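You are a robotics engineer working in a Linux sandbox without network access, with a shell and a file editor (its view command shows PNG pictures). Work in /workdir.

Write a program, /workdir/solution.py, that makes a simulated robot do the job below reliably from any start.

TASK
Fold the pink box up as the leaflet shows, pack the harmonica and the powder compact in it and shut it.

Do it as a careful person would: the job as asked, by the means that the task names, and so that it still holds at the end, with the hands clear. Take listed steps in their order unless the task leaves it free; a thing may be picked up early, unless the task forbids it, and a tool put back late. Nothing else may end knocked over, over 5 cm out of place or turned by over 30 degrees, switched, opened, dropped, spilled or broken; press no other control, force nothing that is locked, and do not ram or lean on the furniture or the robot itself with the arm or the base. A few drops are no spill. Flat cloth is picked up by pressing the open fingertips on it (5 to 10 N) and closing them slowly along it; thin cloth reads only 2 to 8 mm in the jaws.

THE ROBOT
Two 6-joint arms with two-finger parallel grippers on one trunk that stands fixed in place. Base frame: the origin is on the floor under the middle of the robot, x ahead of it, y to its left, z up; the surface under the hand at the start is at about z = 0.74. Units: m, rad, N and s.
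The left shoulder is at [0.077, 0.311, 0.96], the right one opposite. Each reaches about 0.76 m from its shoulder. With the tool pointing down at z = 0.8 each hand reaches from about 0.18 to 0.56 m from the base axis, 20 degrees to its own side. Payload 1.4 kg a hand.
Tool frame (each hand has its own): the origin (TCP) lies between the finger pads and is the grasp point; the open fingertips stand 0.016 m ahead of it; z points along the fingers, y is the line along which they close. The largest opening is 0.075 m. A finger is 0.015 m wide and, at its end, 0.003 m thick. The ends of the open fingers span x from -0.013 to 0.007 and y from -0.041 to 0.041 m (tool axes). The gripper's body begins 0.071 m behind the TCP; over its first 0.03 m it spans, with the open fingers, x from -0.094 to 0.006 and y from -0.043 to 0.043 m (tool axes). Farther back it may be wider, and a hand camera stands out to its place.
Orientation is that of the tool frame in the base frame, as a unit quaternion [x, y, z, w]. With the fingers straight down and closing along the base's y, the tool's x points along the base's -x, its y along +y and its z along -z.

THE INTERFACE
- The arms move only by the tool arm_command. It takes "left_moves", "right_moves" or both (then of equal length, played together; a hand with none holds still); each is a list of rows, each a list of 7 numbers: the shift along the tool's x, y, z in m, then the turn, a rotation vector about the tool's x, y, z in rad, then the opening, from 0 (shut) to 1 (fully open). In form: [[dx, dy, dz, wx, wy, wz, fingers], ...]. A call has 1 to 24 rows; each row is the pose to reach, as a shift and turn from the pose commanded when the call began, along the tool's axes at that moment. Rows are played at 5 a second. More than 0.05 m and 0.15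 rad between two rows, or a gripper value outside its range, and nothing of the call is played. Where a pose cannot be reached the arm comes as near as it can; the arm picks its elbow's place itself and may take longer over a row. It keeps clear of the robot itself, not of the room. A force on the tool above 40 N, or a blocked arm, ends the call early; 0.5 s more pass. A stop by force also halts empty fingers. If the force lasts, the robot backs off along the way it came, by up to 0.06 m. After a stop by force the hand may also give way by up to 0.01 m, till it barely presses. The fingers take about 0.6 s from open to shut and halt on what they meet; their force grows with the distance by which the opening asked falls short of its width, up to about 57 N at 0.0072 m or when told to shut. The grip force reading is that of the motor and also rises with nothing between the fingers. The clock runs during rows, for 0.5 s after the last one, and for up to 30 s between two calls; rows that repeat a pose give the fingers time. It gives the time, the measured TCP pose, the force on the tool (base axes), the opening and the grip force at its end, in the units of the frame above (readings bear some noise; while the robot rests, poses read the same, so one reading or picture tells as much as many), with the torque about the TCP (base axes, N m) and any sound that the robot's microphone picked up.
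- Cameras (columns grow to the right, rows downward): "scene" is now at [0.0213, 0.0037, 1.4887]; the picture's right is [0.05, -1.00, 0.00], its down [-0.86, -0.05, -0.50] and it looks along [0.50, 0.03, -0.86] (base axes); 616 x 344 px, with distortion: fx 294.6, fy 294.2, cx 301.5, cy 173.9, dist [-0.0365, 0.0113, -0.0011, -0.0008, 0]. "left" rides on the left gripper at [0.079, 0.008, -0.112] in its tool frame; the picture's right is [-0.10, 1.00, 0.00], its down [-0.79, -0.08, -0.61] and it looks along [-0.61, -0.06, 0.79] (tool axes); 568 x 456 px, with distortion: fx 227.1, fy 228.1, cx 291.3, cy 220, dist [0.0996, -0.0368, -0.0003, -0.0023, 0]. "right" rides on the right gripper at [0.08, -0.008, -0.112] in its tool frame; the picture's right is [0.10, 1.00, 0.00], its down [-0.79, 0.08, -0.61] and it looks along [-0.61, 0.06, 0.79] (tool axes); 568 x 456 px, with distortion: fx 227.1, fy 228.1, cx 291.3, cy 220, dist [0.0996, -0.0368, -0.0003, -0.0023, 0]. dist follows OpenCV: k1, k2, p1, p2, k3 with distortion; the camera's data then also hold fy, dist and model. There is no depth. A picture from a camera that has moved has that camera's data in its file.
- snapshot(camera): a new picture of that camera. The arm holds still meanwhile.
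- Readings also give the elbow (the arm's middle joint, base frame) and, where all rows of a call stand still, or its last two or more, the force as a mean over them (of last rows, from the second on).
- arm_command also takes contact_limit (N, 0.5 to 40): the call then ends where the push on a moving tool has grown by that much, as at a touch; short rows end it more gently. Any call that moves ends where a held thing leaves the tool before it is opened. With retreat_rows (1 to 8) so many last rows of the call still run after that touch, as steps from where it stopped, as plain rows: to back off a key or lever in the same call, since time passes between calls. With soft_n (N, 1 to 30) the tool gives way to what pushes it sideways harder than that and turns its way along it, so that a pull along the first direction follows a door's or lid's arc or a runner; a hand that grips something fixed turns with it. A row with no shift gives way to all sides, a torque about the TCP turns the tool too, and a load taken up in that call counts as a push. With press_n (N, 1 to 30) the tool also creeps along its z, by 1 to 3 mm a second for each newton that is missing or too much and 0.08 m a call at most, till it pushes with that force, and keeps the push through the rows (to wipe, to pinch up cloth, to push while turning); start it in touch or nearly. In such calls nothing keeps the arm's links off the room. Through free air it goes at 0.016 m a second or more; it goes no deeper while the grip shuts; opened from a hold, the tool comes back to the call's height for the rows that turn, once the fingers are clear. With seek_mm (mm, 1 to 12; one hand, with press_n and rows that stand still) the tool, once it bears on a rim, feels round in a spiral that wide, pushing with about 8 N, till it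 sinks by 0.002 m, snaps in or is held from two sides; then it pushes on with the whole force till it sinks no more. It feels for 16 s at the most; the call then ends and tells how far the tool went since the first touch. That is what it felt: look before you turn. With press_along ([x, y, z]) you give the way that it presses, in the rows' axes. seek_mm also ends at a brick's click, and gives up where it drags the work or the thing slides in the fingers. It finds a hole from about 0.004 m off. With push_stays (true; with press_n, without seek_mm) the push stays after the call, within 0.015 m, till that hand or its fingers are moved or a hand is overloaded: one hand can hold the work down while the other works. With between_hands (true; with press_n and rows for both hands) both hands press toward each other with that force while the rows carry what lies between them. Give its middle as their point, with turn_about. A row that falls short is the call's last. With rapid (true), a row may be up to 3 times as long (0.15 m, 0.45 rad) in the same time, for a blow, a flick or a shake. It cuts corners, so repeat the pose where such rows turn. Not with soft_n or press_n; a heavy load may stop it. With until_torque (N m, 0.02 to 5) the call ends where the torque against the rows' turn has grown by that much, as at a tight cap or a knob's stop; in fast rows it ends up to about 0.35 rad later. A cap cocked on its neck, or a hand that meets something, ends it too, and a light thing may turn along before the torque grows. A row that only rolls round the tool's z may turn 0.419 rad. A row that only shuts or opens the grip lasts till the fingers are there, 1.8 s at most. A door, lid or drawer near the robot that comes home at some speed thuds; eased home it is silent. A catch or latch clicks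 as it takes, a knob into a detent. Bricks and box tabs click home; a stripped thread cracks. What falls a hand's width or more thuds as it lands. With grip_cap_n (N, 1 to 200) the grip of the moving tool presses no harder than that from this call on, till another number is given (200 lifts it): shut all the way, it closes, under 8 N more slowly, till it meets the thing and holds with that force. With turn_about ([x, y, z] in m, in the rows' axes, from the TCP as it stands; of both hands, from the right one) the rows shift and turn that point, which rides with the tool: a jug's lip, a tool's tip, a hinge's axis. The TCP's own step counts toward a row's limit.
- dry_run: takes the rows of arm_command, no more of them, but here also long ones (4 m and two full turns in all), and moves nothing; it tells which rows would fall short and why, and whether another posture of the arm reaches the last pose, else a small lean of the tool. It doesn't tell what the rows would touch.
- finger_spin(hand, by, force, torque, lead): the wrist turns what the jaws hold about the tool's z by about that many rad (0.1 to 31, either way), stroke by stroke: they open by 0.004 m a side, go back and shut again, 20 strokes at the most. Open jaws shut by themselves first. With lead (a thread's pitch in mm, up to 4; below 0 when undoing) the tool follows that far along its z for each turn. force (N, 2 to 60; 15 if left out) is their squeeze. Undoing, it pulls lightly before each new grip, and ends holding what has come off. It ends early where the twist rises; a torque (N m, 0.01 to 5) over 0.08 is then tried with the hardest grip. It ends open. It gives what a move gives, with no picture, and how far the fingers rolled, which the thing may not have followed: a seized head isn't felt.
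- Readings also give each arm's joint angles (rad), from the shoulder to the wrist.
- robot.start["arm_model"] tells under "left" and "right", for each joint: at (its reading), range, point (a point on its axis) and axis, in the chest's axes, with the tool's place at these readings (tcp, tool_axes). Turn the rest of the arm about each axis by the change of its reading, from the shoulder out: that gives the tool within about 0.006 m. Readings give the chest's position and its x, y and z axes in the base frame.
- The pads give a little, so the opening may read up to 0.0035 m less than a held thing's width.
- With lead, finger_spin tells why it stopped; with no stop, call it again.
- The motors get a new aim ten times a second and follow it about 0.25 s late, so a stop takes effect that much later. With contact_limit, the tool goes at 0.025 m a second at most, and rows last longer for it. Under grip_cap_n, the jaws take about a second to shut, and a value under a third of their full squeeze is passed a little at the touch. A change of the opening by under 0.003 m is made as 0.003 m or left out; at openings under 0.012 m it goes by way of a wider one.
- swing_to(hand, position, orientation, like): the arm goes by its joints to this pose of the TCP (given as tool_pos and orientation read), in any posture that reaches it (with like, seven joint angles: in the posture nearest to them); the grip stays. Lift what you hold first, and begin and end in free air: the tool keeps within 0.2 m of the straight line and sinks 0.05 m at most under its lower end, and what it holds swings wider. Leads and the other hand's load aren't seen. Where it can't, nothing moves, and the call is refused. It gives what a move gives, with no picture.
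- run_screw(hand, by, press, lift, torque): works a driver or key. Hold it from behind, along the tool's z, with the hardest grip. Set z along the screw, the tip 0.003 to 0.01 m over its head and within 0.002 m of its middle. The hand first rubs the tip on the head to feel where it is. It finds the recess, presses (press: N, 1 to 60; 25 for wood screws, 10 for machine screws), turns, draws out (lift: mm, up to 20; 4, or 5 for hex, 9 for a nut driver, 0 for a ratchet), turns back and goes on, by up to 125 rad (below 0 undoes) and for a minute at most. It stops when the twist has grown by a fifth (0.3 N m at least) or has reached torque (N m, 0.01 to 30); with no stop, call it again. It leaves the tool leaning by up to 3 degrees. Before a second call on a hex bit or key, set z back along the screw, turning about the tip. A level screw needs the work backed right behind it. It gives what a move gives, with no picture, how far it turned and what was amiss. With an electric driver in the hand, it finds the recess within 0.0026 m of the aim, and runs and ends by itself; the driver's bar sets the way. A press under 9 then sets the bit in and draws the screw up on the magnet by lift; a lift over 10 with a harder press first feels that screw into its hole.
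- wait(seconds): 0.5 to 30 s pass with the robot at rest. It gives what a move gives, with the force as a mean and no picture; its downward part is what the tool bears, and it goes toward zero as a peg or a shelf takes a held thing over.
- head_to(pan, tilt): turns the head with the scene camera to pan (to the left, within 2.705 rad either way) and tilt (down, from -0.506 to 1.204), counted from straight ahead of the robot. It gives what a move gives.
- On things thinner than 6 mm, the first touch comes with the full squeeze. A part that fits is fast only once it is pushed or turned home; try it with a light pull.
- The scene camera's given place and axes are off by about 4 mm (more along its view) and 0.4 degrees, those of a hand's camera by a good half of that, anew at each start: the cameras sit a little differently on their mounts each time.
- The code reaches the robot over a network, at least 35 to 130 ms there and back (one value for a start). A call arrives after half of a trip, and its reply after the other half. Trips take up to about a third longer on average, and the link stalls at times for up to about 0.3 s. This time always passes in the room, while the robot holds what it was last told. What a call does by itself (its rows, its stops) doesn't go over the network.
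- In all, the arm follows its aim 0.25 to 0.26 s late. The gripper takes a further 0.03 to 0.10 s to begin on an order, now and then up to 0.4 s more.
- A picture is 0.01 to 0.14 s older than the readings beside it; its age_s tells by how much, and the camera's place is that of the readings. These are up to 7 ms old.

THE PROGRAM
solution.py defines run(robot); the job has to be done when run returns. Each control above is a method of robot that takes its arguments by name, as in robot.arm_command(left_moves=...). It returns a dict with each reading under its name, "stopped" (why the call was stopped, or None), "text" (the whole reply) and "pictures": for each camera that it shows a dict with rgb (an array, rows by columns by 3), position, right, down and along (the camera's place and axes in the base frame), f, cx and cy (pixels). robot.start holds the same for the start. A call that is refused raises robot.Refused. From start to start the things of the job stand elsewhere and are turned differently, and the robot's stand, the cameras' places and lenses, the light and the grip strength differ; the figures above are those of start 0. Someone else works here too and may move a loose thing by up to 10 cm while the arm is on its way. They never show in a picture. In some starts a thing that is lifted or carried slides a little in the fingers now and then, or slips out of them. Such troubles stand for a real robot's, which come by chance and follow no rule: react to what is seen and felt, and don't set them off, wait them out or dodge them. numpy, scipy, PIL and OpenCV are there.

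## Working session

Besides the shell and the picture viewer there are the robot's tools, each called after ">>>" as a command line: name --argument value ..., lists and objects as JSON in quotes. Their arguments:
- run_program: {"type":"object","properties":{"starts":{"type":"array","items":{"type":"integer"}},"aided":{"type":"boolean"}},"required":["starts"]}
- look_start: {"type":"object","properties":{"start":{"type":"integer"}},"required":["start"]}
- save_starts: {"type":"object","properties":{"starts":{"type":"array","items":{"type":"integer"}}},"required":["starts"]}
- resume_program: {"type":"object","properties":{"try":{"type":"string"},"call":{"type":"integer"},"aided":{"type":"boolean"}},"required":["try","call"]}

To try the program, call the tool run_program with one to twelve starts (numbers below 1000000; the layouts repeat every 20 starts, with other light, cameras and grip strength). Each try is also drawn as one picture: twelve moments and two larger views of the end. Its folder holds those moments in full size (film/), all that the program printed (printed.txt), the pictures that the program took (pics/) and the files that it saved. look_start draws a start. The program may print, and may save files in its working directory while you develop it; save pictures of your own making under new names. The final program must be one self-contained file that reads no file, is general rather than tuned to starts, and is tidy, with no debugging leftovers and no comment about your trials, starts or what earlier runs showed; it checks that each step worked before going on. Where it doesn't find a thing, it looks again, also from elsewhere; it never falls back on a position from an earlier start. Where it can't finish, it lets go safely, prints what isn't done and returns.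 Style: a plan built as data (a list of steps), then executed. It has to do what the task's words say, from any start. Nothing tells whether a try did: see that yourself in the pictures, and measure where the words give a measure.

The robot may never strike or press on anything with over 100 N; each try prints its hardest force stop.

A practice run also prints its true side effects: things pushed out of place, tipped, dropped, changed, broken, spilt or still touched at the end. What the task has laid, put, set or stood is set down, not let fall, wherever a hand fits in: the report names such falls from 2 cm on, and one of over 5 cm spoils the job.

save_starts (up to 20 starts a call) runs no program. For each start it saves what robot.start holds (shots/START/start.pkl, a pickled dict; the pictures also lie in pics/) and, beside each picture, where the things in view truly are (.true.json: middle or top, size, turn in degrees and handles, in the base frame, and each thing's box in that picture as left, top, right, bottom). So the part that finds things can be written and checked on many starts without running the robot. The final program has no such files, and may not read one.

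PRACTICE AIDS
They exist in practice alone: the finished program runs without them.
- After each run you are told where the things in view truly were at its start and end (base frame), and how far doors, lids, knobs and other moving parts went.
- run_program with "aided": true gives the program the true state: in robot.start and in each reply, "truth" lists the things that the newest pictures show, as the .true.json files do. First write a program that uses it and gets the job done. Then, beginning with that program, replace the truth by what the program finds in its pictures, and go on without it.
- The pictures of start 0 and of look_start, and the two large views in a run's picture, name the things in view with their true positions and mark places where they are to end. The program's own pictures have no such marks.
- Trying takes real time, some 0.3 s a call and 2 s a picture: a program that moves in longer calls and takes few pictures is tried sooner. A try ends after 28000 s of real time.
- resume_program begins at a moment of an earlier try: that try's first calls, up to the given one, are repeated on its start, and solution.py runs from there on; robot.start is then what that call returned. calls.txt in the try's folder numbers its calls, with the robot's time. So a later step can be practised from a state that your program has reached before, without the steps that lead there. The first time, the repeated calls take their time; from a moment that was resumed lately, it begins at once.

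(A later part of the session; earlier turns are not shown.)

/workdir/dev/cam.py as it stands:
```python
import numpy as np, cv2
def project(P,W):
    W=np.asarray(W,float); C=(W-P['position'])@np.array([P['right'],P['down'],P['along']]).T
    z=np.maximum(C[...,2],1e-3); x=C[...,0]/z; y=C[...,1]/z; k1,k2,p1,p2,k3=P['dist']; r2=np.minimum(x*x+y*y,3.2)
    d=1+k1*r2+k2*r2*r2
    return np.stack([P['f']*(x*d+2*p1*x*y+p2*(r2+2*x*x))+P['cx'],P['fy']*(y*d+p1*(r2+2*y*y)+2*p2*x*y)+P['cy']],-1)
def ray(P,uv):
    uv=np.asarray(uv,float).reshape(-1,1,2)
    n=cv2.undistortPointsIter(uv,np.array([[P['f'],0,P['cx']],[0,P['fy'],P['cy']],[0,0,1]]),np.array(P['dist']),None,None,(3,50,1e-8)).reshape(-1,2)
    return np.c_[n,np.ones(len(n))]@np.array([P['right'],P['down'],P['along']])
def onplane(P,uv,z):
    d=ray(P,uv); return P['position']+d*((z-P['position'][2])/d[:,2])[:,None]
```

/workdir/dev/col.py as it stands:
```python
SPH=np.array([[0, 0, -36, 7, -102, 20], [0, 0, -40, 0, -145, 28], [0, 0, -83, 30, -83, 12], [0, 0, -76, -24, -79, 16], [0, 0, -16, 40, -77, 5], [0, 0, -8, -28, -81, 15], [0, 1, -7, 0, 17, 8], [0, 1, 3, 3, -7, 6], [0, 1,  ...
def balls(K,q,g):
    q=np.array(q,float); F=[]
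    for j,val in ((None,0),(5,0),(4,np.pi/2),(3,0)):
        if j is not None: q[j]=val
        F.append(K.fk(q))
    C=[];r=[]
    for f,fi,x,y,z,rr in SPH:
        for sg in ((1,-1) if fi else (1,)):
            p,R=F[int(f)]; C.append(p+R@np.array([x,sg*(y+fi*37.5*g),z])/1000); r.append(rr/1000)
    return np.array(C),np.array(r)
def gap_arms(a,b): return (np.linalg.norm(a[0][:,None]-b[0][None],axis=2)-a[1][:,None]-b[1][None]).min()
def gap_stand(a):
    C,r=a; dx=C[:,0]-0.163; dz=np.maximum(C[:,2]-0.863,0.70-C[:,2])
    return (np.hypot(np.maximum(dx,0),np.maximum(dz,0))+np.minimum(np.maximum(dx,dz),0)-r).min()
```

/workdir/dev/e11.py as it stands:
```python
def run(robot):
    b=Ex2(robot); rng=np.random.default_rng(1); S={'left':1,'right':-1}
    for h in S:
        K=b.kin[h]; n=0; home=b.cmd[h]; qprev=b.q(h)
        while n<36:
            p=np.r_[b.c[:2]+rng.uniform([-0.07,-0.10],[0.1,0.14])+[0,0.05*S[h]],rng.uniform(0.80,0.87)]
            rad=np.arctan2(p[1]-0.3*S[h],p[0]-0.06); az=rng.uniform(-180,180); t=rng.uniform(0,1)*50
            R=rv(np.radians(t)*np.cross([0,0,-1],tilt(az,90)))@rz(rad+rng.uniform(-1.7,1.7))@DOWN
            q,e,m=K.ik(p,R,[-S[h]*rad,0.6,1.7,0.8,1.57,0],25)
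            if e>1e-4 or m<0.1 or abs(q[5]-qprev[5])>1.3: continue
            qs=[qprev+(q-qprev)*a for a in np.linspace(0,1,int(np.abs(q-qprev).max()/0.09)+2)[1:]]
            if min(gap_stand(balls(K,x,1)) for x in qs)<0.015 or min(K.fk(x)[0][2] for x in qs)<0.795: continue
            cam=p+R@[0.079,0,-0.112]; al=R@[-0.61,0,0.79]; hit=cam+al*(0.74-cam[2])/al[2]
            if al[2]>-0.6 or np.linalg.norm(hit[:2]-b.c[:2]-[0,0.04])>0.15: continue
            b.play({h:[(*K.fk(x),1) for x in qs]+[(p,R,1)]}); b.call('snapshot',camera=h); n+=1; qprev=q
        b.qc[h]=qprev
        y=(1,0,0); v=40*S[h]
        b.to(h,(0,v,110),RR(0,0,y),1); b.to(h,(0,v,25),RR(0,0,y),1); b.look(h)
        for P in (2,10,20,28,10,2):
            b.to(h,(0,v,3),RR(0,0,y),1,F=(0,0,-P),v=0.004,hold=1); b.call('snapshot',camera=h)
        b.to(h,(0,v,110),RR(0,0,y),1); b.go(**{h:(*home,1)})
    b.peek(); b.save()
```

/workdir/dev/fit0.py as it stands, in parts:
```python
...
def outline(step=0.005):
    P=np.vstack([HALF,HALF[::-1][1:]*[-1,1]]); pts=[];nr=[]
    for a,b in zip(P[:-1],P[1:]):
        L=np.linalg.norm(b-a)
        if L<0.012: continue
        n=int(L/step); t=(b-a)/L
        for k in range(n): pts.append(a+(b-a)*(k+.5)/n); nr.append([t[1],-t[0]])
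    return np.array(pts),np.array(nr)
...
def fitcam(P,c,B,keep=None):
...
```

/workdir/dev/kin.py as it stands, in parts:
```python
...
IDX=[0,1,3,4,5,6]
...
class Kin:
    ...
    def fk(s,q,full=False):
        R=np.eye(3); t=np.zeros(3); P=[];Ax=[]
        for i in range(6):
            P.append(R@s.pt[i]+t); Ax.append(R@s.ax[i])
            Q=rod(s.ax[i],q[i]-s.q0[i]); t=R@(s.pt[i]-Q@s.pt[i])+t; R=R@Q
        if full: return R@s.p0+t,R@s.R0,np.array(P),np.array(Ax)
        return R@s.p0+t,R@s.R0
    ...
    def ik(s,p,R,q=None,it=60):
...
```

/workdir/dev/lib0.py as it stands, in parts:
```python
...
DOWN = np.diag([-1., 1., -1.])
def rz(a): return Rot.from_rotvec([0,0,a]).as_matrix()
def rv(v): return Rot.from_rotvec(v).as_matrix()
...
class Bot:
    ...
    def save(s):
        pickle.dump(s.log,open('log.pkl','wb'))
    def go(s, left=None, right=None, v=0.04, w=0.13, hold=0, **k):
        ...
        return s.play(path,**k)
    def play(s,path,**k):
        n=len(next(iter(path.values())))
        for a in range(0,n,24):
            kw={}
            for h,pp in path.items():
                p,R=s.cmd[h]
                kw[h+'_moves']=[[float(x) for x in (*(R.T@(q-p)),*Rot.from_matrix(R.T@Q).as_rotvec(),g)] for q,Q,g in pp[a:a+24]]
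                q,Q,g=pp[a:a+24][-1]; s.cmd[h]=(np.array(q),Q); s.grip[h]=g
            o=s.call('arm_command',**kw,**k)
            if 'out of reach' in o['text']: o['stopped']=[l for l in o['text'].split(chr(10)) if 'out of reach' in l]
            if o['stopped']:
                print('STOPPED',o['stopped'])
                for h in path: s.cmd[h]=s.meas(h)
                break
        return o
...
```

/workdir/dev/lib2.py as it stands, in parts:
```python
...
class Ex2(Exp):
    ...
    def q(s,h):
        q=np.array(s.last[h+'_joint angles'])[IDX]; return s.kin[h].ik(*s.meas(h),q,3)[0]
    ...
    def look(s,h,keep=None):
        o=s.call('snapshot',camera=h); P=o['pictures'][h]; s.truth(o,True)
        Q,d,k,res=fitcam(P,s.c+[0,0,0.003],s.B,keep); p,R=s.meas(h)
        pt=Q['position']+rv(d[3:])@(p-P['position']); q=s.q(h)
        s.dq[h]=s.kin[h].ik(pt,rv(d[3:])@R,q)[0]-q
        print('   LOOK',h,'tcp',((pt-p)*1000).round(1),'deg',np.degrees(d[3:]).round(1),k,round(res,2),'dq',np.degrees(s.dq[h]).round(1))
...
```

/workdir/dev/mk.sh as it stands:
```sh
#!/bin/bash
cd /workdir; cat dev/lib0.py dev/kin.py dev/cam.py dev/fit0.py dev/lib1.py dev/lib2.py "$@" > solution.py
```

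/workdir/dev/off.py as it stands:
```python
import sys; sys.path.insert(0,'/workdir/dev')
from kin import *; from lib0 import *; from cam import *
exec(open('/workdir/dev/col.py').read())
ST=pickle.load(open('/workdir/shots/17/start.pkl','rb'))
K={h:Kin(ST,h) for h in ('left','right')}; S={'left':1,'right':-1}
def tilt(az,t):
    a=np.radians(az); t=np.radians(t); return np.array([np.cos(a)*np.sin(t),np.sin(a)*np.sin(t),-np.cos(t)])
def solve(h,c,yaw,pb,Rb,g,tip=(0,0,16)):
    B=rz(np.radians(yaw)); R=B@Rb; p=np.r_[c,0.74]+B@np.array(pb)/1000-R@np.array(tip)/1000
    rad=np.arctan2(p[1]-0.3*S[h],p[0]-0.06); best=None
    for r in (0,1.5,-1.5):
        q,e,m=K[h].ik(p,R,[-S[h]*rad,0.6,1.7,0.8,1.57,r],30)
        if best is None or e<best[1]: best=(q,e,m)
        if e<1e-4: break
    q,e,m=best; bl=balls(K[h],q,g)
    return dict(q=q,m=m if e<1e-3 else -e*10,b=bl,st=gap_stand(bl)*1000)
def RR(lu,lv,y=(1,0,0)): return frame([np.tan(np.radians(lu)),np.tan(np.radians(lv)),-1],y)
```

>>> run_program --starts '[14,17,10]' --aided true

```text
start 14: the program crashed; ended at 39 s after 33 calls; force stops 0; side effects: none; picture: runs/020_start14/film.png
truly, at the start (base frame, m): pink box middle [0.357, 0.058, 0.741], turned 36.0 degrees; harmonica middle [0.548, 0.211, 0.749], turned -113.0 degrees; pink box inside top [0.356, 0.059, 0.743], turned 36.0 degrees; powder compact middle [0.597, -0.151, 0.748], turned -85.0 degrees; cedar block middle [0.295, -0.435, 0.779], turned -73.0 degrees; brush middle [0.37, -0.435, 0.784], turned -88.0 degrees; folded grey shorts middle [0.336, -0.432, 0.763], turned -89.0 degrees; folded black shorts middle [0.323, -0.442, 0.747], turned -91.0 degrees; cedar ring middle [0.335, 0.505, 0.79], turned -81.0 degrees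; folded orange t-shirt middle [0.336, 0.51, 0.771], turned -89.0 degrees; folded red t-shirt middle [0.335, 0.502, 0.75], turned -91.0 degrees; pink box lid flap middle [0.179, 0.304, 0.741], turned to 0.0 degrees (shut 90.0, open 0.0); green t-shirt middle [0.57, -0.401, 0.776], its own corners (two of the hem, then the upper outer ends) [[0.491, -0.405, 0.745], [0.563, -0.397, 0.745], [0.619, -0.499, 0.745], [0.515, -0.324, 0.745]], the middle of its top edge [0.654, -0.424, 0.749], 21% lying open; pink box right lid wing middle [0.314, 0.287, 0.741], turned to 0.0 degrees (shut 90.0, open 0.0); white tray middle [0.567, -0.41, 0.765], turned -90.0 degrees; pink box lid middle [0.236, 0.226, 0.741], turned to -0.0 degrees (shut 90.0, open 0.0)
truly, at the end (base frame, m): pink box middle [0.357, 0.058, 0.741], turned 36.0 degrees; harmonica middle [0.548, 0.211, 0.749], turned -113.0 degrees; pink box inside top [0.356, 0.059, 0.743], turned 36.0 degrees; powder compact middle [0.597, -0.151, 0.748], turned -85.0 degrees; pink box right back ear middle [0.387, 0.206, 0.741], turned to 0.0 degrees (shut 90.0, open 0.0); pink box back wall middle [0.295, 0.144, 0.741], turned to -0.0 degrees (shut 90.0, open 0.0); pink box right lid wing middle [0.314, 0.287, 0.741], turned to 0.0 degrees (shut 90.0, open 0.0); pink box lid middle [0.236, 0.226, 0.741], turned to -0.0 degrees (shut 90.0, open 0.0); pink box right side middle [0.447, 0.123, 0.741], turned to -0.0 degrees (shut 90.0, open 0.0); cedar block middle [0.295, -0.435, 0.779], turned -73.0 degrees; brush middle [0.37, -0.435, 0.784], turned -88.0 degrees; folded grey shorts middle [0.336, -0.432, 0.763], turned -89.0 degrees; pink box left back ear middle [0.207, 0.076, 0.741], turned to 0.0 degrees (shut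 90.0, open 0.0); pink box left lid wing middle [0.153, 0.171, 0.741], turned to 0.0 degrees (shut 90.0, open 0.0); pink box lid flap middle [0.179, 0.304, 0.741], turned to 0.0 degrees (shut 90.0, open 0.0); folded black shorts middle [0.323, -0.442, 0.747], turned -91.0 degrees
truly, parts that move: pink box lid flap turns from 90 (shut) to 0 (open) degrees: 0 at the start, 0 to 0 on the way, 0 at the end; pink box right lid wing turns from 90 (shut) to 0 (open) degrees: 0 at the start, 0 to 0 on the way, 0 at the end; pink box lid turns from 90 (shut) to 0 (open) degrees: -0 at the start, -0 to -0 on the way, -0 at the end; pink box right back ear turns from 90 (shut) to 0 (open) degrees: 0 at the start, 0 to 0 on the way, 0 at the end; pink box back wall turns from 90 (shut) to 0 (open) degrees: -0 at the start, -0 to -0 on the way, -0 at the end; pink box right side turns from 90 (shut) to 0 (open) degrees: -0 at the start, -0 to -0 on the way, -0 at the end; pink box left lid wing turns from 90 (shut) to 0 (open) degrees: 0 at the start, 0 to 0 on the way, 0 at the end; pink box left back ear turns from 90 (shut) to 0 (open) degrees: 0 at the start, 0 to 0 on the way, 0 at the end
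Traceback (most recent call last):
  File "solution.py", line 236, in run
    b.play({h:[(*K.fk(x),1) for x in qs]+[(p,R,1)]}); b.call('snapshot',camera=h); n+=1; qprev=q
    ~~~~~~^^^^^^^^^^^^^^^^^^^^^^^^^^^^^^^^^^^^^^^^^^
  File "solution.py", line 43, in play
    o=s.call('arm_command',**kw,**k)
  File "solution.py", line 19, in call
    o=getattr(s.r,name)(**k); o['_call']=(name,k); o['_cmd']=dict(s.cmd); s.log.append(o)
Refused: row 1 steps farther than a row can; nothing moved

start 17: the program crashed; ended at 20 s after 15 calls; force stops 0; side effects: none; picture: runs/020_start17/film.png
truly, at the start (base frame, m): pink box middle [0.337, 0.015, 0.741], turned 13.0 degrees; harmonica middle [0.53, 0.145, 0.749], turned -82.0 degrees; pink box inside top [0.336, 0.017, 0.743], turned 13.0 degrees; powder compact middle [0.559, -0.231, 0.748], turned -105.0 degrees; cedar ring middle [0.285, 0.455, 0.79], turned -81.0 degrees; folded orange t-shirt middle [0.286, 0.46, 0.771], turned -89.0 degrees; cedar block middle [0.245, -0.485, 0.779], turned -73.0 degrees; brush middle [0.32, -0.485, 0.784], turned -88.0 degrees; folded grey shorts middle [0.286, -0.482, 0.763], turned -89.0 degrees; folded red t-shirt middle [0.285, 0.452, 0.75], turned -91.0 degrees; folded black shorts middle [0.273, -0.492, 0.747], turned -91.0 degrees; pink box lid flap middle [0.271, 0.312, 0.741], turned to 0.0 degrees (shut 90.0, open 0.0); blue shorts middle [0.521, 0.43, 0.775], its own corners (two of the hem, then the upper outer ends) [[0.472, 0.446, 0.745], [0.514, 0.33, 0.745], [0.555, 0.379, 0.745], [0.552, 0.423, 0.745]], the middle of its top edge [0.615, 0.459, 0.749], 26% lying open; tub middle [0.517, 0.43, 0.777], turned -90.0 degrees; green t-shirt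 middle [0.52, -0.451, 0.776], its own corners (two of the hem, then the upper outer ends) [[0.441, -0.455, 0.745], [0.513, -0.447, 0.745], [0.569, -0.549, 0.745], [0.465, -0.374, 0.745]], the middle of its top edge [0.604, -0.474, 0.749], 21% lying open; pink box lid middle [0.292, 0.218, 0.741], turned to 0.0 degrees (shut 90.0, open 0.0)
truly, at the end (base frame, m): pink box middle [0.337, 0.015, 0.741], turned 13.0 degrees; harmonica middle [0.53, 0.145, 0.749], turned -82.0 degrees; pink box inside top [0.336, 0.017, 0.743], turned 13.0 degrees; powder compact middle [0.559, -0.231, 0.748], turned -105.0 degrees; pink box back wall middle [0.313, 0.119, 0.741], turned to -0.0 degrees (shut 90.0, open 0.0); pink box right back ear middle [0.423, 0.14, 0.741], turned to 0.0 degrees (shut 90.0, open 0.0); pink box lid middle [0.292, 0.218, 0.741], turned to 0.0 degrees (shut 90.0, open 0.0); pink box right lid wing middle [0.388, 0.243, 0.741], turned to 0.0 degrees (shut 90.0, open 0.0); pink box right side middle [0.445, 0.039, 0.741], turned to -0.0 degrees (shut 90.0, open 0.0); pink box left back ear middle [0.206, 0.091, 0.741], turned to 0.0 degrees (shut 90.0, open 0.0); pink box left lid wing middle [0.194, 0.199, 0.741], turned to 0.0 degrees (shut 90.0, open 0.0); pink box lid flap middle [0.271, 0.312, 0.741], turned to 0.0 degrees (shut 90.0, open 0.0); pink box left side middle [0.228, -0.009, 0.741], turned to -0.0 degrees (shut 90.0, open 0.0); cedar block middle [0.245, -0.485, 0.779], turned -73.0 degrees; brush middle [0.32, -0.485, 0.784], turned -88.0 degrees; pink box front wall middle [0.36, -0.089, 0.741], turned to -0.0 degrees (shut 90.0, open 0.0)
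truly, parts that move: pink box lid flap turns from 90 (shut) to 0 (open) degrees: 0 at the start, 0 to 0 on the way, 0 at the end; pink box lid turns from 90 (shut) to 0 (open) degrees: 0 at the start, 0 to 0 on the way, 0 at the end; pink box right lid wing turns from 90 (shut) to 0 (open) degrees: 0 at the start, 0 to 0 on the way, 0 at the end; pink box back wall turns from 90 (shut) to 0 (open) degrees: -0 at the start, -0 to -0 on the way, -0 at the end; pink box right back ear turns from 90 (shut) to 0 (open) degrees: 0 at the start, 0 to 0 on the way, 0 at the end; pink box left lid wing turns from 90 (shut) to 0 (open) degrees: 0 at the start, 0 to 0 on the way, 0 at the end; pink box left back ear turns from 90 (shut) to 0 (open) degrees: 0 at the start, 0 to 0 on the way, 0 at the end; pink box right side turns from 90 (shut) to 0 (open) degrees: -0 at the start, -0 to -0 on the way, -0 at the end
Traceback (most recent call last):
  File "solution.py", line 236, in run
    b.play({h:[(*K.fk(x),1) for x in qs]+[(p,R,1)]}); b.call('snapshot',camera=h); n+=1; qprev=q
    ~~~~~~^^^^^^^^^^^^^^^^^^^^^^^^^^^^^^^^^^^^^^^^^^
  File "solution.py", line 43, in play
    o=s.call('arm_command',**kw,**k)
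  File "solution.py", line 19, in call
    o=getattr(s.r,name)(**k); o['_call']=(name,k); o['_cmd']=dict(s.cmd); s.log.append(o)
Refused: row 1 steps farther than a row can; nothing moved

start 10: the program crashed; ended at 36 s after 27 calls; force stops 0; side effects: none; picture: runs/020_start10/film.png
truly, at the start (base frame, m): pink box middle [0.351, 0.054, 0.741], turned 23.0 degrees; harmonica middle [0.589, 0.187, 0.749], turned -7.0 degrees; pink box inside top [0.35, 0.056, 0.743], turned 23.0 degrees; powder compact middle [0.608, -0.156, 0.748], turned -63.0 degrees; cedar ring middle [0.335, 0.505, 0.79], turned -81.0 degrees; folded orange t-shirt middle [0.336, 0.51, 0.771], turned -89.0 degrees; folded red t-shirt middle [0.335, 0.502, 0.75], turned -91.0 degrees; pink box left front ear middle [0.29, -0.084, 0.741], turned to -0.0 degrees (shut 90.0, open 0.0); pink box wall top middle [0.406, -0.074, 0.741], turned to -0.0 degrees (shut 90.0, open 0.0); pink box inner wall middle [0.419, -0.104, 0.741], turned to -0.0 degrees (shut 90.0, open 0.0); pink box front wall middle [0.393, -0.044, 0.741], turned to -0.0 degrees (shut 90.0, open 0.0); pink box left side middle [0.249, 0.01, 0.741], turned to -0.0 degrees (shut 90.0, open 0.0); pink box right front ear middle [0.494, 0.004, 0.741], turned to -0.0 degrees (shut 90.0, open 0.0); pink box lid flap middle [0.232, 0.333, 0.741], turned to 0.0 degrees (shut 90.0, open 0.0); pink box left back ear middle [0.209, 0.105, 0.741], turned to 0.0 degrees (shut 90.0, open 0.0); blue shorts middle [0.571, 0.48, 0.775], its own corners (two of the hem, then the upper outer ends) [[0.522, 0.496, 0.745], [0.564, 0.38, 0.745], [0.605, 0.428, 0.745], [0.602, 0.473, 0.745]], the middle of its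 top edge [0.665, 0.509, 0.749], 26% lying open
truly, at the end (base frame, m): pink box middle [0.351, 0.054, 0.741], turned 23.0 degrees; harmonica middle [0.589, 0.187, 0.749], turned -7.0 degrees; pink box inside top [0.35, 0.056, 0.743], turned 23.0 degrees; powder compact middle [0.608, -0.156, 0.748], turned -63.0 degrees; pink box back wall middle [0.309, 0.152, 0.741], turned to -0.0 degrees (shut 90.0, open 0.0); pink box left back ear middle [0.209, 0.105, 0.741], turned to 0.0 degrees (shut 90.0, open 0.0); pink box left side middle [0.249, 0.01, 0.741], turned to -0.0 degrees (shut 90.0, open 0.0); pink box right back ear middle [0.413, 0.192, 0.741], turned to 0.0 degrees (shut 90.0, open 0.0); pink box right side middle [0.453, 0.098, 0.741], turned to -0.0 degrees (shut 90.0, open 0.0); pink box lid middle [0.269, 0.245, 0.741], turned to -0.0 degrees (shut 90.0, open 0.0); pink box front wall middle [0.393, -0.044, 0.741], turned to -0.0 degrees (shut 90.0, open 0.0); pink box left lid wing middle [0.177, 0.209, 0.741], turned to 0.0 degrees (shut 90.0, open 0.0); pink box left front ear middle [0.29, -0.084, 0.741], turned to -0.0 degrees (shut 90.0, open 0.0); pink box wall top middle [0.406, -0.074, 0.741], turned to -0.0 degrees (shut 90.0, open 0.0); pink box right lid wing middle [0.359, 0.287, 0.741], turned to 0.0 degrees (shut 90.0, open 0.0); pink box right front ear middle [0.494, 0.004, 0.741], turned to -0.0 degrees (shut 90.0, open 0.0)
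truly, parts that move: pink box left front ear turns from 90 (shut) to 0 (open) degrees: -0 at the start, -0 to -0 on the way, -0 at the end; pink box wall top turns from 90 (shut) to 0 (open) degrees: -0 at the start, -0 to -0 on the way, -0 at the end; pink box inner wall turns from 90 (shut) to 0 (open) degrees: -0 at the start, -0 to -0 on the way, -0 at the end; pink box front wall turns from 90 (shut) to 0 (open) degrees: -0 at the start, -0 to -0 on the way, -0 at the end; pink box left side turns from 90 (shut) to 0 (open) degrees: -0 at the start, -0 to -0 on the way, -0 at the end; pink box right front ear turns from 90 (shut) to 0 (open) degrees: -0 at the start, -0 to -0 on the way, -0 at the end; pink box lid flap turns from 90 (shut) to 0 (open) degrees: 0 at the start, 0 to 0 on the way, 0 at the end; pink box left back ear turns from 90 (shut) to 0 (open) degrees: 0 at the start, 0 to 0 on the way, 0 at the end
STOPPED ['left hand out of reach, approached as far as the arm can: row 1 (row 1: the arm would meet the other arm; short by 0.009 m and 0.105 rad)']
Traceback (most recent call last):
  File "solution.py", line 236, in run
    b.play({h:[(*K.fk(x),1) for x in qs]+[(p,R,1)]}); b.call('snapshot',camera=h); n+=1; qprev=q
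    ~~~~~~^^^^^^^^^^^^^^^^^^^^^^^^^^^^^^^^^^^^^^^^^^
  File "solution.py", line 43, in play
    o=s.call('arm_command',**kw,**k)
  File "solution.py", line 19, in call
    o=getattr(s.r,name)(**k); o['_call']=(name,k); o['_cmd']=dict(s.cmd); s.log.append(o)
Refused: row 1 steps farther than a row can; nothing moved
```

```bash
cd /workdir; python3 - <<'E'
s=open('dev/lib0.py').read()
s=s.replace("""    def play(s,path,**k):
""","""    def play(s,path,**k):
        out={h:[] for h in path}; prev=dict(s.cmd)
        for i in range(len(next(iter(path.values())))):
            m=max(int(max(np.linalg.norm(pp[i][0]-prev[h][0])/0.048,Rot.from_matrix(prev[h][1].T@pp[i][1]).magnitude()/0.145))+1 for h,pp in path.items())
            for h,pp in path.items():
                p,R=prev[h][:2]; q,Q,g=pp[i]; d=Rot.from_matrix(R.T@Q).as_rotvec()
                out[h]+=[(p+(q-p)*j/m,R@rv(d*j/m),g) for j in range(1,m+1)]; prev[h]=pp[i]
        path=out
""")
open('dev/lib0.py','w').write(s)
s=open('dev/e11.py').read()
s=s.replace("    for h in S:\n        K=","    b.go(left=(np.array([0.3,0.36,0.97]),DOWN,1),right=(np.array([0.3,-0.36,0.97]),DOWN,1))\n    for h in S:\n        K=")
open('dev/e11.py','w').write(s)
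E
cat > dev/mock.py <<'E'
import sys,pickle,json,numpy as np,os
from scipy.spatial.transform import Rotation as Rot
sys.path.insert(0,'/workdir/dev')
from kin import Kin,IDX
exec(open('/workdir/dev/col.py').read())
class Refused(Exception): pass
class Mock:
    Refused=Refused
    def __init__(s,n):
        s.start=pickle.load(open(f'/workdir/shots/{n}/start.pkl','rb'))
        s.start['truth']=json.load(open(f'/workdir/shots/{n}/pics/000_scene.true.json'))['things']
        s.o={k:v for k,v in s.start.items() if k not in('pictures','arm_model')}; s.o['stopped']=None; s.o['text']=''; s.n=0
        s.K={h:Kin(s.start,h) for h in('left','right')}; s.q={h:s.K[h].q0.copy() for h in s.K}
        s.c={h:(np.array(s.o[h+'_tool_pos']),Rot.from_quat(s.o[h+'_orientation']).as_matrix()) for h in s.K}; s.g={h:1 for h in s.K}; s.rows=0
    def arm_command(s,left_moves=None,right_moves=None,**k):
        s.n+=1; M={h:m for h,m in(('left',left_moves),('right',right_moves)) if m}; c0=dict(s.c); w={}
        n=len(next(iter(M.values()))); assert n<=24 and all(len(m)==n for m in M.values()); s.rows+=n
        for i in range(n):
            for h,m in M.items():
                p,R=c0[h]; q=p+R@m[i][:3]; Q=R@Rot.from_rotvec(m[i][3:6]).as_matrix(); assert 0<=m[i][6]<=1
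                if np.linalg.norm(q-s.c[h][0])>0.05 or Rot.from_matrix(Q.T@s.c[h][1]).magnitude()>0.15: raise Refused('step')
                s.c[h]=(q,Q); s.g[h]=m[i][6]; s.q[h],e,mm=s.K[h].ik(q,Q,s.q[h],20)
                if e>1e-3: w[h+' ik']=max(w.get(h+' ik',0),round(e*1000))
            B={h:balls(s.K[h],s.q[h],s.g[h]) for h in s.K}
            for nm,g in [('arms',gap_arms(*B.values()))]+[(h+' stand',gap_stand(B[h])) for h in M]:
                if g<0.008: w[nm]=min(w.get(nm,99),round(g*1000))
        if w: print('MOCK call',s.n,w)
        for h in M:
            p,R=s.K[h].fk(s.q[h]); s.o[h+'_tool_pos']=list(p); s.o[h+'_orientation']=list(Rot.from_matrix(R).as_quat()); s.o[h+'_finger_gap']=0.075*s.g[h]
            a=np.zeros(7); a[IDX]=s.q[h]; s.o[h+'_joint angles']=list(a)
        return dict(s.o)
    def wait(s,seconds): s.n+=1; return dict(s.o)
    def head_to(s,pan,tilt): s.n+=1; return dict(s.o)
    def snapshot(s,camera): s.n+=1; return dict(pictures={camera:None},truth=s.start['truth'],text='',stopped=None)
if __name__=='__main__':
    os.makedirs('/tmp/mock',exist_ok=True); os.chdir('/tmp/mock'); G={'MOCK':True}; exec(open('/workdir/solution.py').read(),G)
    for n in sys.argv[1:]: r=Mock(int(n)); G['run'](r); print('start',n,'calls',r.n,'rows',r.rows)
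E
sed -i "s/P=o\['pictures'\]\[h\]; s.truth(o,True)/P=o['pictures'][h]; s.truth(o,True)\n        if P is None: return/" dev/lib2.py
dev/mk.sh dev/col.py dev/e11.py; python3 dev/mock.py 14 17 10 | grep -v "T box"
```

```text
start 14 calls 181 rows 869
start 17 calls 180 rows 891
   IK miss right 0.4645 [ 0.79  0.32  1.92  0.9   1.57 -2.06]
   IK miss right 0.4644 [ 0.79  0.5   2.06  0.59  1.57 -2.06]
   IK miss right 0.4644 [ 0.79  0.56  2.07  0.51  1.57 -2.06]
   IK miss right 0.4644 [ 0.79  0.56  2.07  0.51  1.57 -2.06]
   IK miss right 0.4644 [ 0.79  0.56  2.07  0.51  1.57 -2.06]
   IK miss right 0.4644 [ 0.79  0.56  2.07  0.51  1.57 -2.06]
   IK miss right 0.4644 [ 0.79  0.56  2.07  0.51  1.57 -2.06]
   IK miss right 0.4644 [ 0.79  0.56  2.07  0.51  1.57 -2.06]
   IK miss right 0.4644 [ 0.79  0.32  1.92  0.9   1.57 -2.06]
start 10 calls 180 rows 877
```

```bash
cd /workdir; python3 - <<'E'
s=open('dev/e11.py').read()
s=s.replace("b.qc[h]=qprev","b.qc[h]=np.array([-S[h]*-S[h]*0.8*-S[h]*-1*S[h]*0+0.7,0.6,1.7,0.8,1.57,0]); b.play({h:[(*K.fk(x),1) for x in np.linspace(qprev,[0.7,0.3,1.7,1.1,1.57,-0.5 if h=='left' else 1.2],15)]})")
open('dev/e11.py','w').write(s)
E
dev/mk.sh dev/col.py dev/e11.py; python3 dev/mock.py 14 17 | grep -v "T box"
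```

```text
start 14 calls 185 rows 897
start 17 calls 183 rows 905
```

>>> run_program --starts '[14,17]' --aided true

```text
start 14: the program ran to its end; ended at 256 s after 185 calls; force stops 0; side effects: none; picture: runs/021_start14/film.png
truly, at the start (base frame, m): pink box middle [0.357, 0.058, 0.741], turned 36.0 degrees; harmonica middle [0.548, 0.211, 0.749], turned -113.0 degrees; pink box inside top [0.356, 0.059, 0.743], turned 36.0 degrees; powder compact middle [0.597, -0.151, 0.748], turned -85.0 degrees; cedar block middle [0.295, -0.435, 0.779], turned -73.0 degrees; brush middle [0.37, -0.435, 0.784], turned -88.0 degrees; folded grey shorts middle [0.336, -0.432, 0.763], turned -89.0 degrees; folded black shorts middle [0.323, -0.442, 0.747], turned -91.0 degrees; cedar ring middle [0.335, 0.505, 0.79], turned -81.0 degrees; folded orange t-shirt middle [0.336, 0.51, 0.771], turned -89.0 degrees; folded red t-shirt middle [0.335, 0.502, 0.75], turned -91.0 degrees; pink box lid flap middle [0.179, 0.304, 0.741], turned to 0.0 degrees (shut 90.0, open 0.0); green t-shirt middle [0.57, -0.401, 0.776], its own corners (two of the hem, then the upper outer ends) [[0.491, -0.405, 0.745], [0.563, -0.397, 0.745], [0.619, -0.499, 0.745], [0.515, -0.324, 0.745]], the middle of its top edge [0.654, -0.424, 0.749], 21% lying open; pink box right lid wing middle [0.314, 0.287, 0.741], turned to 0.0 degrees (shut 90.0, open 0.0); white tray middle [0.567, -0.41, 0.765], turned -90.0 degrees; pink box lid middle [0.236, 0.226, 0.741], turned to -0.0 degrees (shut 90.0, open 0.0)
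truly, at the end (base frame, m): pink box middle [0.357, 0.058, 0.741], turned 36.0 degrees; harmonica middle [0.548, 0.211, 0.749], turned -113.0 degrees; pink box inside top [0.356, 0.059, 0.743], turned 36.0 degrees; powder compact middle [0.597, -0.151, 0.748], turned -85.0 degrees; cedar block middle [0.295, -0.435, 0.779], turned -73.0 degrees; brush middle [0.37, -0.435, 0.784], turned -88.0 degrees; folded grey shorts middle [0.336, -0.432, 0.763], turned -89.0 degrees; folded black shorts middle [0.323, -0.442, 0.747], turned -91.0 degrees; cedar ring middle [0.335, 0.505, 0.79], turned -81.0 degrees; pink box right lid wing middle [0.314, 0.287, 0.742], turned to 0.0 degrees (shut 90.0, open 0.0); folded orange t-shirt middle [0.336, 0.51, 0.771], turned -89.0 degrees; pink box lid flap middle [0.179, 0.304, 0.741], turned to 0.0 degrees (shut 90.0, open 0.0); folded red t-shirt middle [0.335, 0.502, 0.75], turned -91.0 degrees; pink box lid middle [0.236, 0.226, 0.742], turned to -0.0 degrees (shut 90.0, open 0.0); pink box right back ear middle [0.387, 0.206, 0.742], turned to 0.1 degrees (shut 90.0, open 0.0); pink box back wall middle [0.295, 0.144, 0.742], turned to 0.0 degrees (shut 90.0, open 0.0)
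truly, parts that move: pink box lid flap turns from 90 (shut) to 0 (open) degrees: 0 at the start, 0 to 0 on the way, 0 at the end; pink box right lid wing turns from 90 (shut) to 0 (open) degrees: 0 at the start, 0 to 0 on the way, 0 at the end; pink box lid turns from 90 (shut) to 0 (open) degrees: -0 at the start, -0.1 to -0 on the way, -0 at the end; pink box right back ear turns from 90 (shut) to 0 (open) degrees: 0 at the start, 0 to 0.1 on the way, 0.1 at the end; pink box back wall turns from 90 (shut) to 0 (open) degrees: -0 at the start, -0 to 0.1 on the way, 0 at the end; pink box right side turns from 90 (shut) to 0 (open) degrees: -0 at the start, -0 to -0 on the way, 0 at the end; pink box left lid wing turns from 90 (shut) to 0 (open) degrees: 0 at the start, 0 to 0 on the way, 0 at the end; pink box left back ear turns from 90 (shut) to 0 (open) degrees: 0 at the start, 0 to 0.1 on the way, 0.1 at the end
   T box=(0.357, 0.058, 0.741, 36.0, 0)
   LOOK left tcp [ 8.1 12.6 -3.4] deg [ 2.   2.1 -3.1] 81 0.03 dq [-1.8  2.4 -2.8  3.2  0.2 -4.8]
   T box=(0.357, 0.058, 0.741, 36.0, 0)
   LOOK right tcp [ 0.2 -6.  -0.5] deg [-1.6  0.7  2.6] 85 0.06 dq [-0.3  1.1 -2.   2.5  0.8 -3. ]
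   T box=(0.357, 0.058, 0.741, 36.0, 0)

start 17: the program ran to its end; ended at 250 s after 183 calls; force stops 0; side effects: none; picture: runs/021_start17/film.png
truly, at the start (base frame, m): pink box middle [0.337, 0.015, 0.741], turned 13.0 degrees; harmonica middle [0.53, 0.145, 0.749], turned -82.0 degrees; pink box inside top [0.336, 0.017, 0.743], turned 13.0 degrees; powder compact middle [0.559, -0.231, 0.748], turned -105.0 degrees; cedar ring middle [0.285, 0.455, 0.79], turned -81.0 degrees; folded orange t-shirt middle [0.286, 0.46, 0.771], turned -89.0 degrees; cedar block middle [0.245, -0.485, 0.779], turned -73.0 degrees; brush middle [0.32, -0.485, 0.784], turned -88.0 degrees; folded grey shorts middle [0.286, -0.482, 0.763], turned -89.0 degrees; folded red t-shirt middle [0.285, 0.452, 0.75], turned -91.0 degrees; folded black shorts middle [0.273, -0.492, 0.747], turned -91.0 degrees; pink box lid flap middle [0.271, 0.312, 0.741], turned to 0.0 degrees (shut 90.0, open 0.0); blue shorts middle [0.521, 0.43, 0.775], its own corners (two of the hem, then the upper outer ends) [[0.472, 0.446, 0.745], [0.514, 0.33, 0.745], [0.555, 0.379, 0.745], [0.552, 0.423, 0.745]], the middle of its top edge [0.615, 0.459, 0.749], 26% lying open; tub middle [0.517, 0.43, 0.777], turned -90.0 degrees; green t-shirt middle [0.52, -0.451, 0.776], its own corners (two of the hem, then the upper outer ends) [[0.441, -0.455, 0.745], [0.513, -0.447, 0.745], [0.569, -0.549, 0.745], [0.465, -0.374, 0.745]], the middle of its top edge [0.604, -0.474, 0.749], 21% lying open; pink box lid middle [0.292, 0.218, 0.741], turned to 0.0 degrees (shut 90.0, open 0.0)
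truly, at the end (base frame, m): pink box middle [0.337, 0.015, 0.741], turned 13.0 degrees; harmonica middle [0.53, 0.145, 0.749], turned -82.0 degrees; pink box inside top [0.336, 0.017, 0.743], turned 13.0 degrees; powder compact middle [0.559, -0.231, 0.748], turned -105.0 degrees; cedar ring middle [0.285, 0.455, 0.79], turned -81.0 degrees; folded orange t-shirt middle [0.286, 0.46, 0.771], turned -89.0 degrees; brush middle [0.32, -0.485, 0.784], turned -88.0 degrees; cedar block middle [0.245, -0.485, 0.779], turned -73.0 degrees; pink box lid flap middle [0.271, 0.312, 0.741], turned to 0.0 degrees (shut 90.0, open 0.0); folded grey shorts middle [0.286, -0.482, 0.763], turned -89.0 degrees; folded red t-shirt middle [0.285, 0.452, 0.75], turned -91.0 degrees; folded black shorts middle [0.273, -0.492, 0.747], turned -91.0 degrees; pink box lid middle [0.292, 0.218, 0.742], turned to -0.0 degrees (shut 90.0, open 0.0); pink box right lid wing middle [0.388, 0.243, 0.742], turned to 0.0 degrees (shut 90.0, open 0.0); pink box left lid wing middle [0.194, 0.199, 0.742], turned to -0.0 degrees (shut 90.0, open 0.0); blue shorts middle [0.521, 0.43, 0.775], its own corners (two of the hem, then the upper outer ends) [[0.472, 0.446, 0.745], [0.514, 0.33, 0.745], [0.555, 0.379, 0.745], [0.552, 0.423, 0.745]], the middle of its top edge [0.615, 0.459, 0.749], 26% lying open
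truly, parts that move: pink box lid flap turns from 90 (shut) to 0 (open) degrees: 0 at the start, 0 to 0 on the way, 0 at the end; pink box lid turns from 90 (shut) to 0 (open) degrees: 0 at the start, -0.1 to 0 on the way, -0 at the end; pink box right lid wing turns from 90 (shut) to 0 (open) degrees: 0 at the start, 0 to 0 on the way, 0 at the end; pink box left lid wing turns from 90 (shut) to 0 (open) degrees: 0 at the start, 0 to 0 on the way, -0 at the end; pink box back wall turns from 90 (shut) to 0 (open) degrees: -0 at the start, -0 to 0.1 on the way, 0 at the end; pink box right back ear turns from 90 (shut) to 0 (open) degrees: 0 at the start, 0 to 0.1 on the way, 0.1 at the end; pink box left back ear turns from 90 (shut) to 0 (open) degrees: 0 at the start, 0 to 0.1 on the way, 0.1 at the end; pink box right side turns from 90 (shut) to 0 (open) degrees: -0 at the start, -0 to 0.1 on the way, 0.1 at the end
   T box=(0.337, 0.015, 0.741, 13.0, 0)
   LOOK left tcp [-4.4 -5.6  3.8] deg [-3.2 -1.2  2.1] 83 0.03 dq [ 0.3 -2.8  3.4 -3.7 -1.3  2.4]
   T box=(0.337, 0.015, 0.741, 13.0, 0)
   LOOK right tcp [ 0.8 -1.8  3.5] deg [ 0.7 -0.6  1.5] 83 0.03 dq [-0.5 -0.9  0.8 -0.8 -0.3 -2. ]
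   T box=(0.337, 0.015, 0.741, 13.0, 0)
```

```bash
cd /workdir; cat > /tmp/a1.py <<'E'
exec(open('/workdir/dev/off.py').read()); exec(open('/workdir/dev/fit0.py').read())
out={}
for run in ('021_start14','021_start17'):
    L=pickle.load(open(f'/workdir/runs/{run}/log.pkl','rb')); t=[t for t in L[0]['truth'] if t['name']=='pink box'][0]
    c=np.array([*t['centre'][:2],0.743]); B=rz(np.radians(t['yaw'])); KK={h:Kin(L[0],h) for h in K}
    for i,o in enumerate(L[1:],1):
        if o['_call'][0]!='snapshot': continue
        h=o['_call'][1]['camera']
        if h=='scene': continue
        l=L[i-1]; P=o['pictures'][h]; Q,d,k,res=fitcam(P,c,B)
        p=np.array(l[h+'_tool_pos']); R=Rot.from_quat(l[h+'_orientation']).as_matrix(); q=KK[h].ik(p,R,np.array(l[h+'_joint angles'])[IDX],3)[0]
        pt=Q['position']+rv(d[3:])@(p-P['position']); dq=KK[h].ik(pt,rv(d[3:])@R,q)[0]-q
        qc=KK[h].ik(*l['_cmd'][h],q)[0]
        out.setdefault((run,h),[]).append(dict(i=i,q=q,dq=dq,k=k,res=res,dp=pt-p,dr=d[3:],lag=qc-q,qprev=np.array(L[i-2].get(h+'_joint angles',L[i-3].get(h+'_joint angles',[0]*7)))[IDX]))
pickle.dump(out,open('/tmp/cal.pkl','wb'))
import matplotlib
E
python3 /tmp/a1.py 2>&1 | tail -1; cat > /tmp/a2.py <<'E'
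import pickle,numpy as np
np.set_printoptions(precision=1,suppress=True,linewidth=200)
out=pickle.load(open('/tmp/cal.pkl','rb'))
for key,D in out.items():
    G=[d for d in D[:36] if d['k']>70 and d['res']<0.25]; dq=np.degrees([d['dq'] for d in G]); q=np.array([d['q'] for d in G])
    print(key,len(G),'mean',dq.mean(0),'std',dq.std(0),'dp std',1000*np.std([d['dp'] for d in G],0))
    A=np.c_[np.ones(len(q)),q-q.mean(0)]; co=np.linalg.lstsq(A,dq,rcond=None)[0]; print(' lin res',(dq-A@co).std(0)); print(co[1:].T)
for d in out[('021_start14','left')][36:]: print(np.degrees(d['dq']),d['dp']*1000,np.degrees(d['dr']),np.degrees(d['lag']),d['k'],round(d['res'],2))
E
python3 /tmp/a2.py
```

```text
ModuleNotFoundError: No module named 'matplotlib'
('021_start14', 'left') 15 mean [-1.3  1.7 -1.8  2.2  0.6 -4.1] std [0.8 2.3 2.5 2.  0.9 0.9] dp std [4.  3.3 4.2]
 lin res [0.6 1.7 1.9 1.5 0.8 0.4]
[[ -3.    1.8  -0.2  -1.5   0.6   0.5]
 [  3.9  17.7   8.6  -1.8  -1.9   4.1]
 [ -3.6 -21.6 -10.5   0.4   1.8  -4.3]
 [  3.1  14.9   7.   -0.4  -1.8   3.7]
 [ -1.2   1.3   0.3  -0.8   1.3   0.9]
 [ -3.2  -0.8  -1.    0.2   0.4   0.2]]
('021_start14', 'right') 3 mean [-0.6  2.  -3.3  4.   0.7 -2.9] std [0.4 0.1 0.2 0.4 0.1 0.3] dp std [2.5 1.5 0.5]
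 lin res [0. 0. 0. 0. 0. 0.]
[[-2.4 -0.2 -0.6  0.5 -0.1  0.3]
 [ 0.9  0.1  0.2 -0.2  0.  -0.1]
 [-1.4 -0.1 -0.3  0.3 -0.   0.3]
 [ 2.6  0.2  0.6 -0.5  0.1 -0.3]
 [-0.4 -0.  -0.1  0.1 -0.   0. ]
 [-1.6 -0.2 -0.3  0.3 -0.   0.4]]
('021_start17', 'left') 20 mean [ 0.4 -3.6  4.2 -3.9 -1.   2.4] std [0.7 0.9 1.7 1.4 0.5 1. ] dp std [2.7 3.4 3.4]
 lin res [0.3 0.4 0.5 0.5 0.3 0.4]
[[ 0.5 -3.2 -2.2 -1.3  1.3 -0.3]
 [ 3.1  5.2  3.8  0.6 -0.6 -0.1]
 [-5.1 -3.2 -5.2 -1.5  0.3  0.1]
 [ 2.   2.5  3.5 -0.1  2.2  0.2]
 [-1.1 -4.5 -3.3 -1.8  0.1 -0.3]
 [ 0.1 -3.1 -2.8 -1.6  2.  -0.5]]
('021_start17', 'right') 10 mean [ 0.1 -0.2 -0.1  0.3 -0.8 -1.2] std [0.3 0.5 1.  0.9 0.5 0.3] dp std [2.7 0.8 2.4]
 lin res [0.1 0.1 0.2 0.3 0.1 0.1]
[[ 0.  -1.1 -2.  -1.5  0.4  0. ]
 [ 1.2  4.6  2.8  1.7  0.   0.6]
 [-0.1 -9.6 -8.1 -5.6 -1.  -1. ]
 [-0.8  9.6  8.2  5.6  2.1  0.5]
 [-1.   0.7 -1.  -0.8  1.5  0. ]
 [-0.5  0.6  0.   0.6  1.5 -0.1]]
[-1.8  2.4 -2.8  3.2  0.2 -4.8] [ 8.1 12.6 -3.4] [ 2.   2.1 -3.1] [-0.3  0.9  0.4 -0.4  0.2  0.2] 81 0.03
[-1.5  2.1 -2.3  3.1  1.1 -4.3] [ 7.1 14.1 -3.6] [ 2.8  1.4 -2.8] [ 0.2  0.7  0.2 -0.1 -0.2  0.3] 78 0.02
[ 1.1  5.4 -8.8  6.2  3.4 -1.7] [15.6 -8.1 -2.5] [ 4.4 -0.2 -2.7] [ 0.2  2.1  0.5 -0.8 -0.3  0.4] 71 0.3
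[ 1.   5.7 -9.8  6.8  3.3 -1.8] [17.9 -9.4 -1.2] [ 4.4 -0.1 -2.7] [ 0.1  4.2  1.8 -2.5 -0.7  0.2] 72 0.23
[ 1.4  5.3 -9.2  6.4  3.9 -1.5] [ 16.8 -10.2  -0.2] [ 4.6 -0.8 -2.9] [ 0.   5.8  2.7 -3.9 -1.   0.3] 70 0.29
[-1.   5.  -8.   6.1  1.  -3.8] [18.1  0.6 -2.5] [ 2.8  1.6 -2.7] [ 0.2  2.1  0.6 -0.9 -0.4  0.3] 72 0.1
[-0.9  5.2 -8.1  6.   1.1 -3.7] [17.6 -0.2 -3.6] [ 2.9  1.6 -2.8] [ 0.2  0.3 -0.2  0.2 -0.1  0.3] 68 0.12
```

```bash
cd /workdir; cat > /tmp/a3.py <<'E'
exec(open('/workdir/dev/off.py').read()); exec(open('/workdir/dev/fit0.py').read())
from PIL import Image
L=pickle.load(open(f'/workdir/runs/021_start14/log.pkl','rb')); t=[t for t in L[0]['truth'] if t['name']=='pink box'][0]
c=np.array([*t['centre'][:2],0.743]); B=rz(np.radians(t['yaw']))
out=pickle.load(open('/tmp/cal.pkl','rb')); ims=[]
for key,j in (('left',38),('left',3),('left',10),('right',2),('right',8),('right',20)):
    d=out[('021_start14',key)][j]; P=L[d['i']]['pictures'][key]; Q,dd,k,res=fitcam(P,c,B); im=P['rgb'].copy(); pts,nr=outline()
    for x,y in project(Q,np.c_[pts,0*pts[:,0]]@B.T+c): cv2.circle(im,(int(round(x)),int(round(y))),1,(0,255,0),-1)
    ims.append(im); print(k,res)
Image.fromarray(np.vstack([np.hstack(ims[:3]),np.hstack(ims[3:])])).save('/workdir/v/a.png')
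E
python3 /tmp/a3.py
```

```text
71 0.3001292130116683
116 0.06414469273513218
237 0.5060341521783454
64 0.3037904728183056
126 0.435587034827358
82 0.4501644637631875
```

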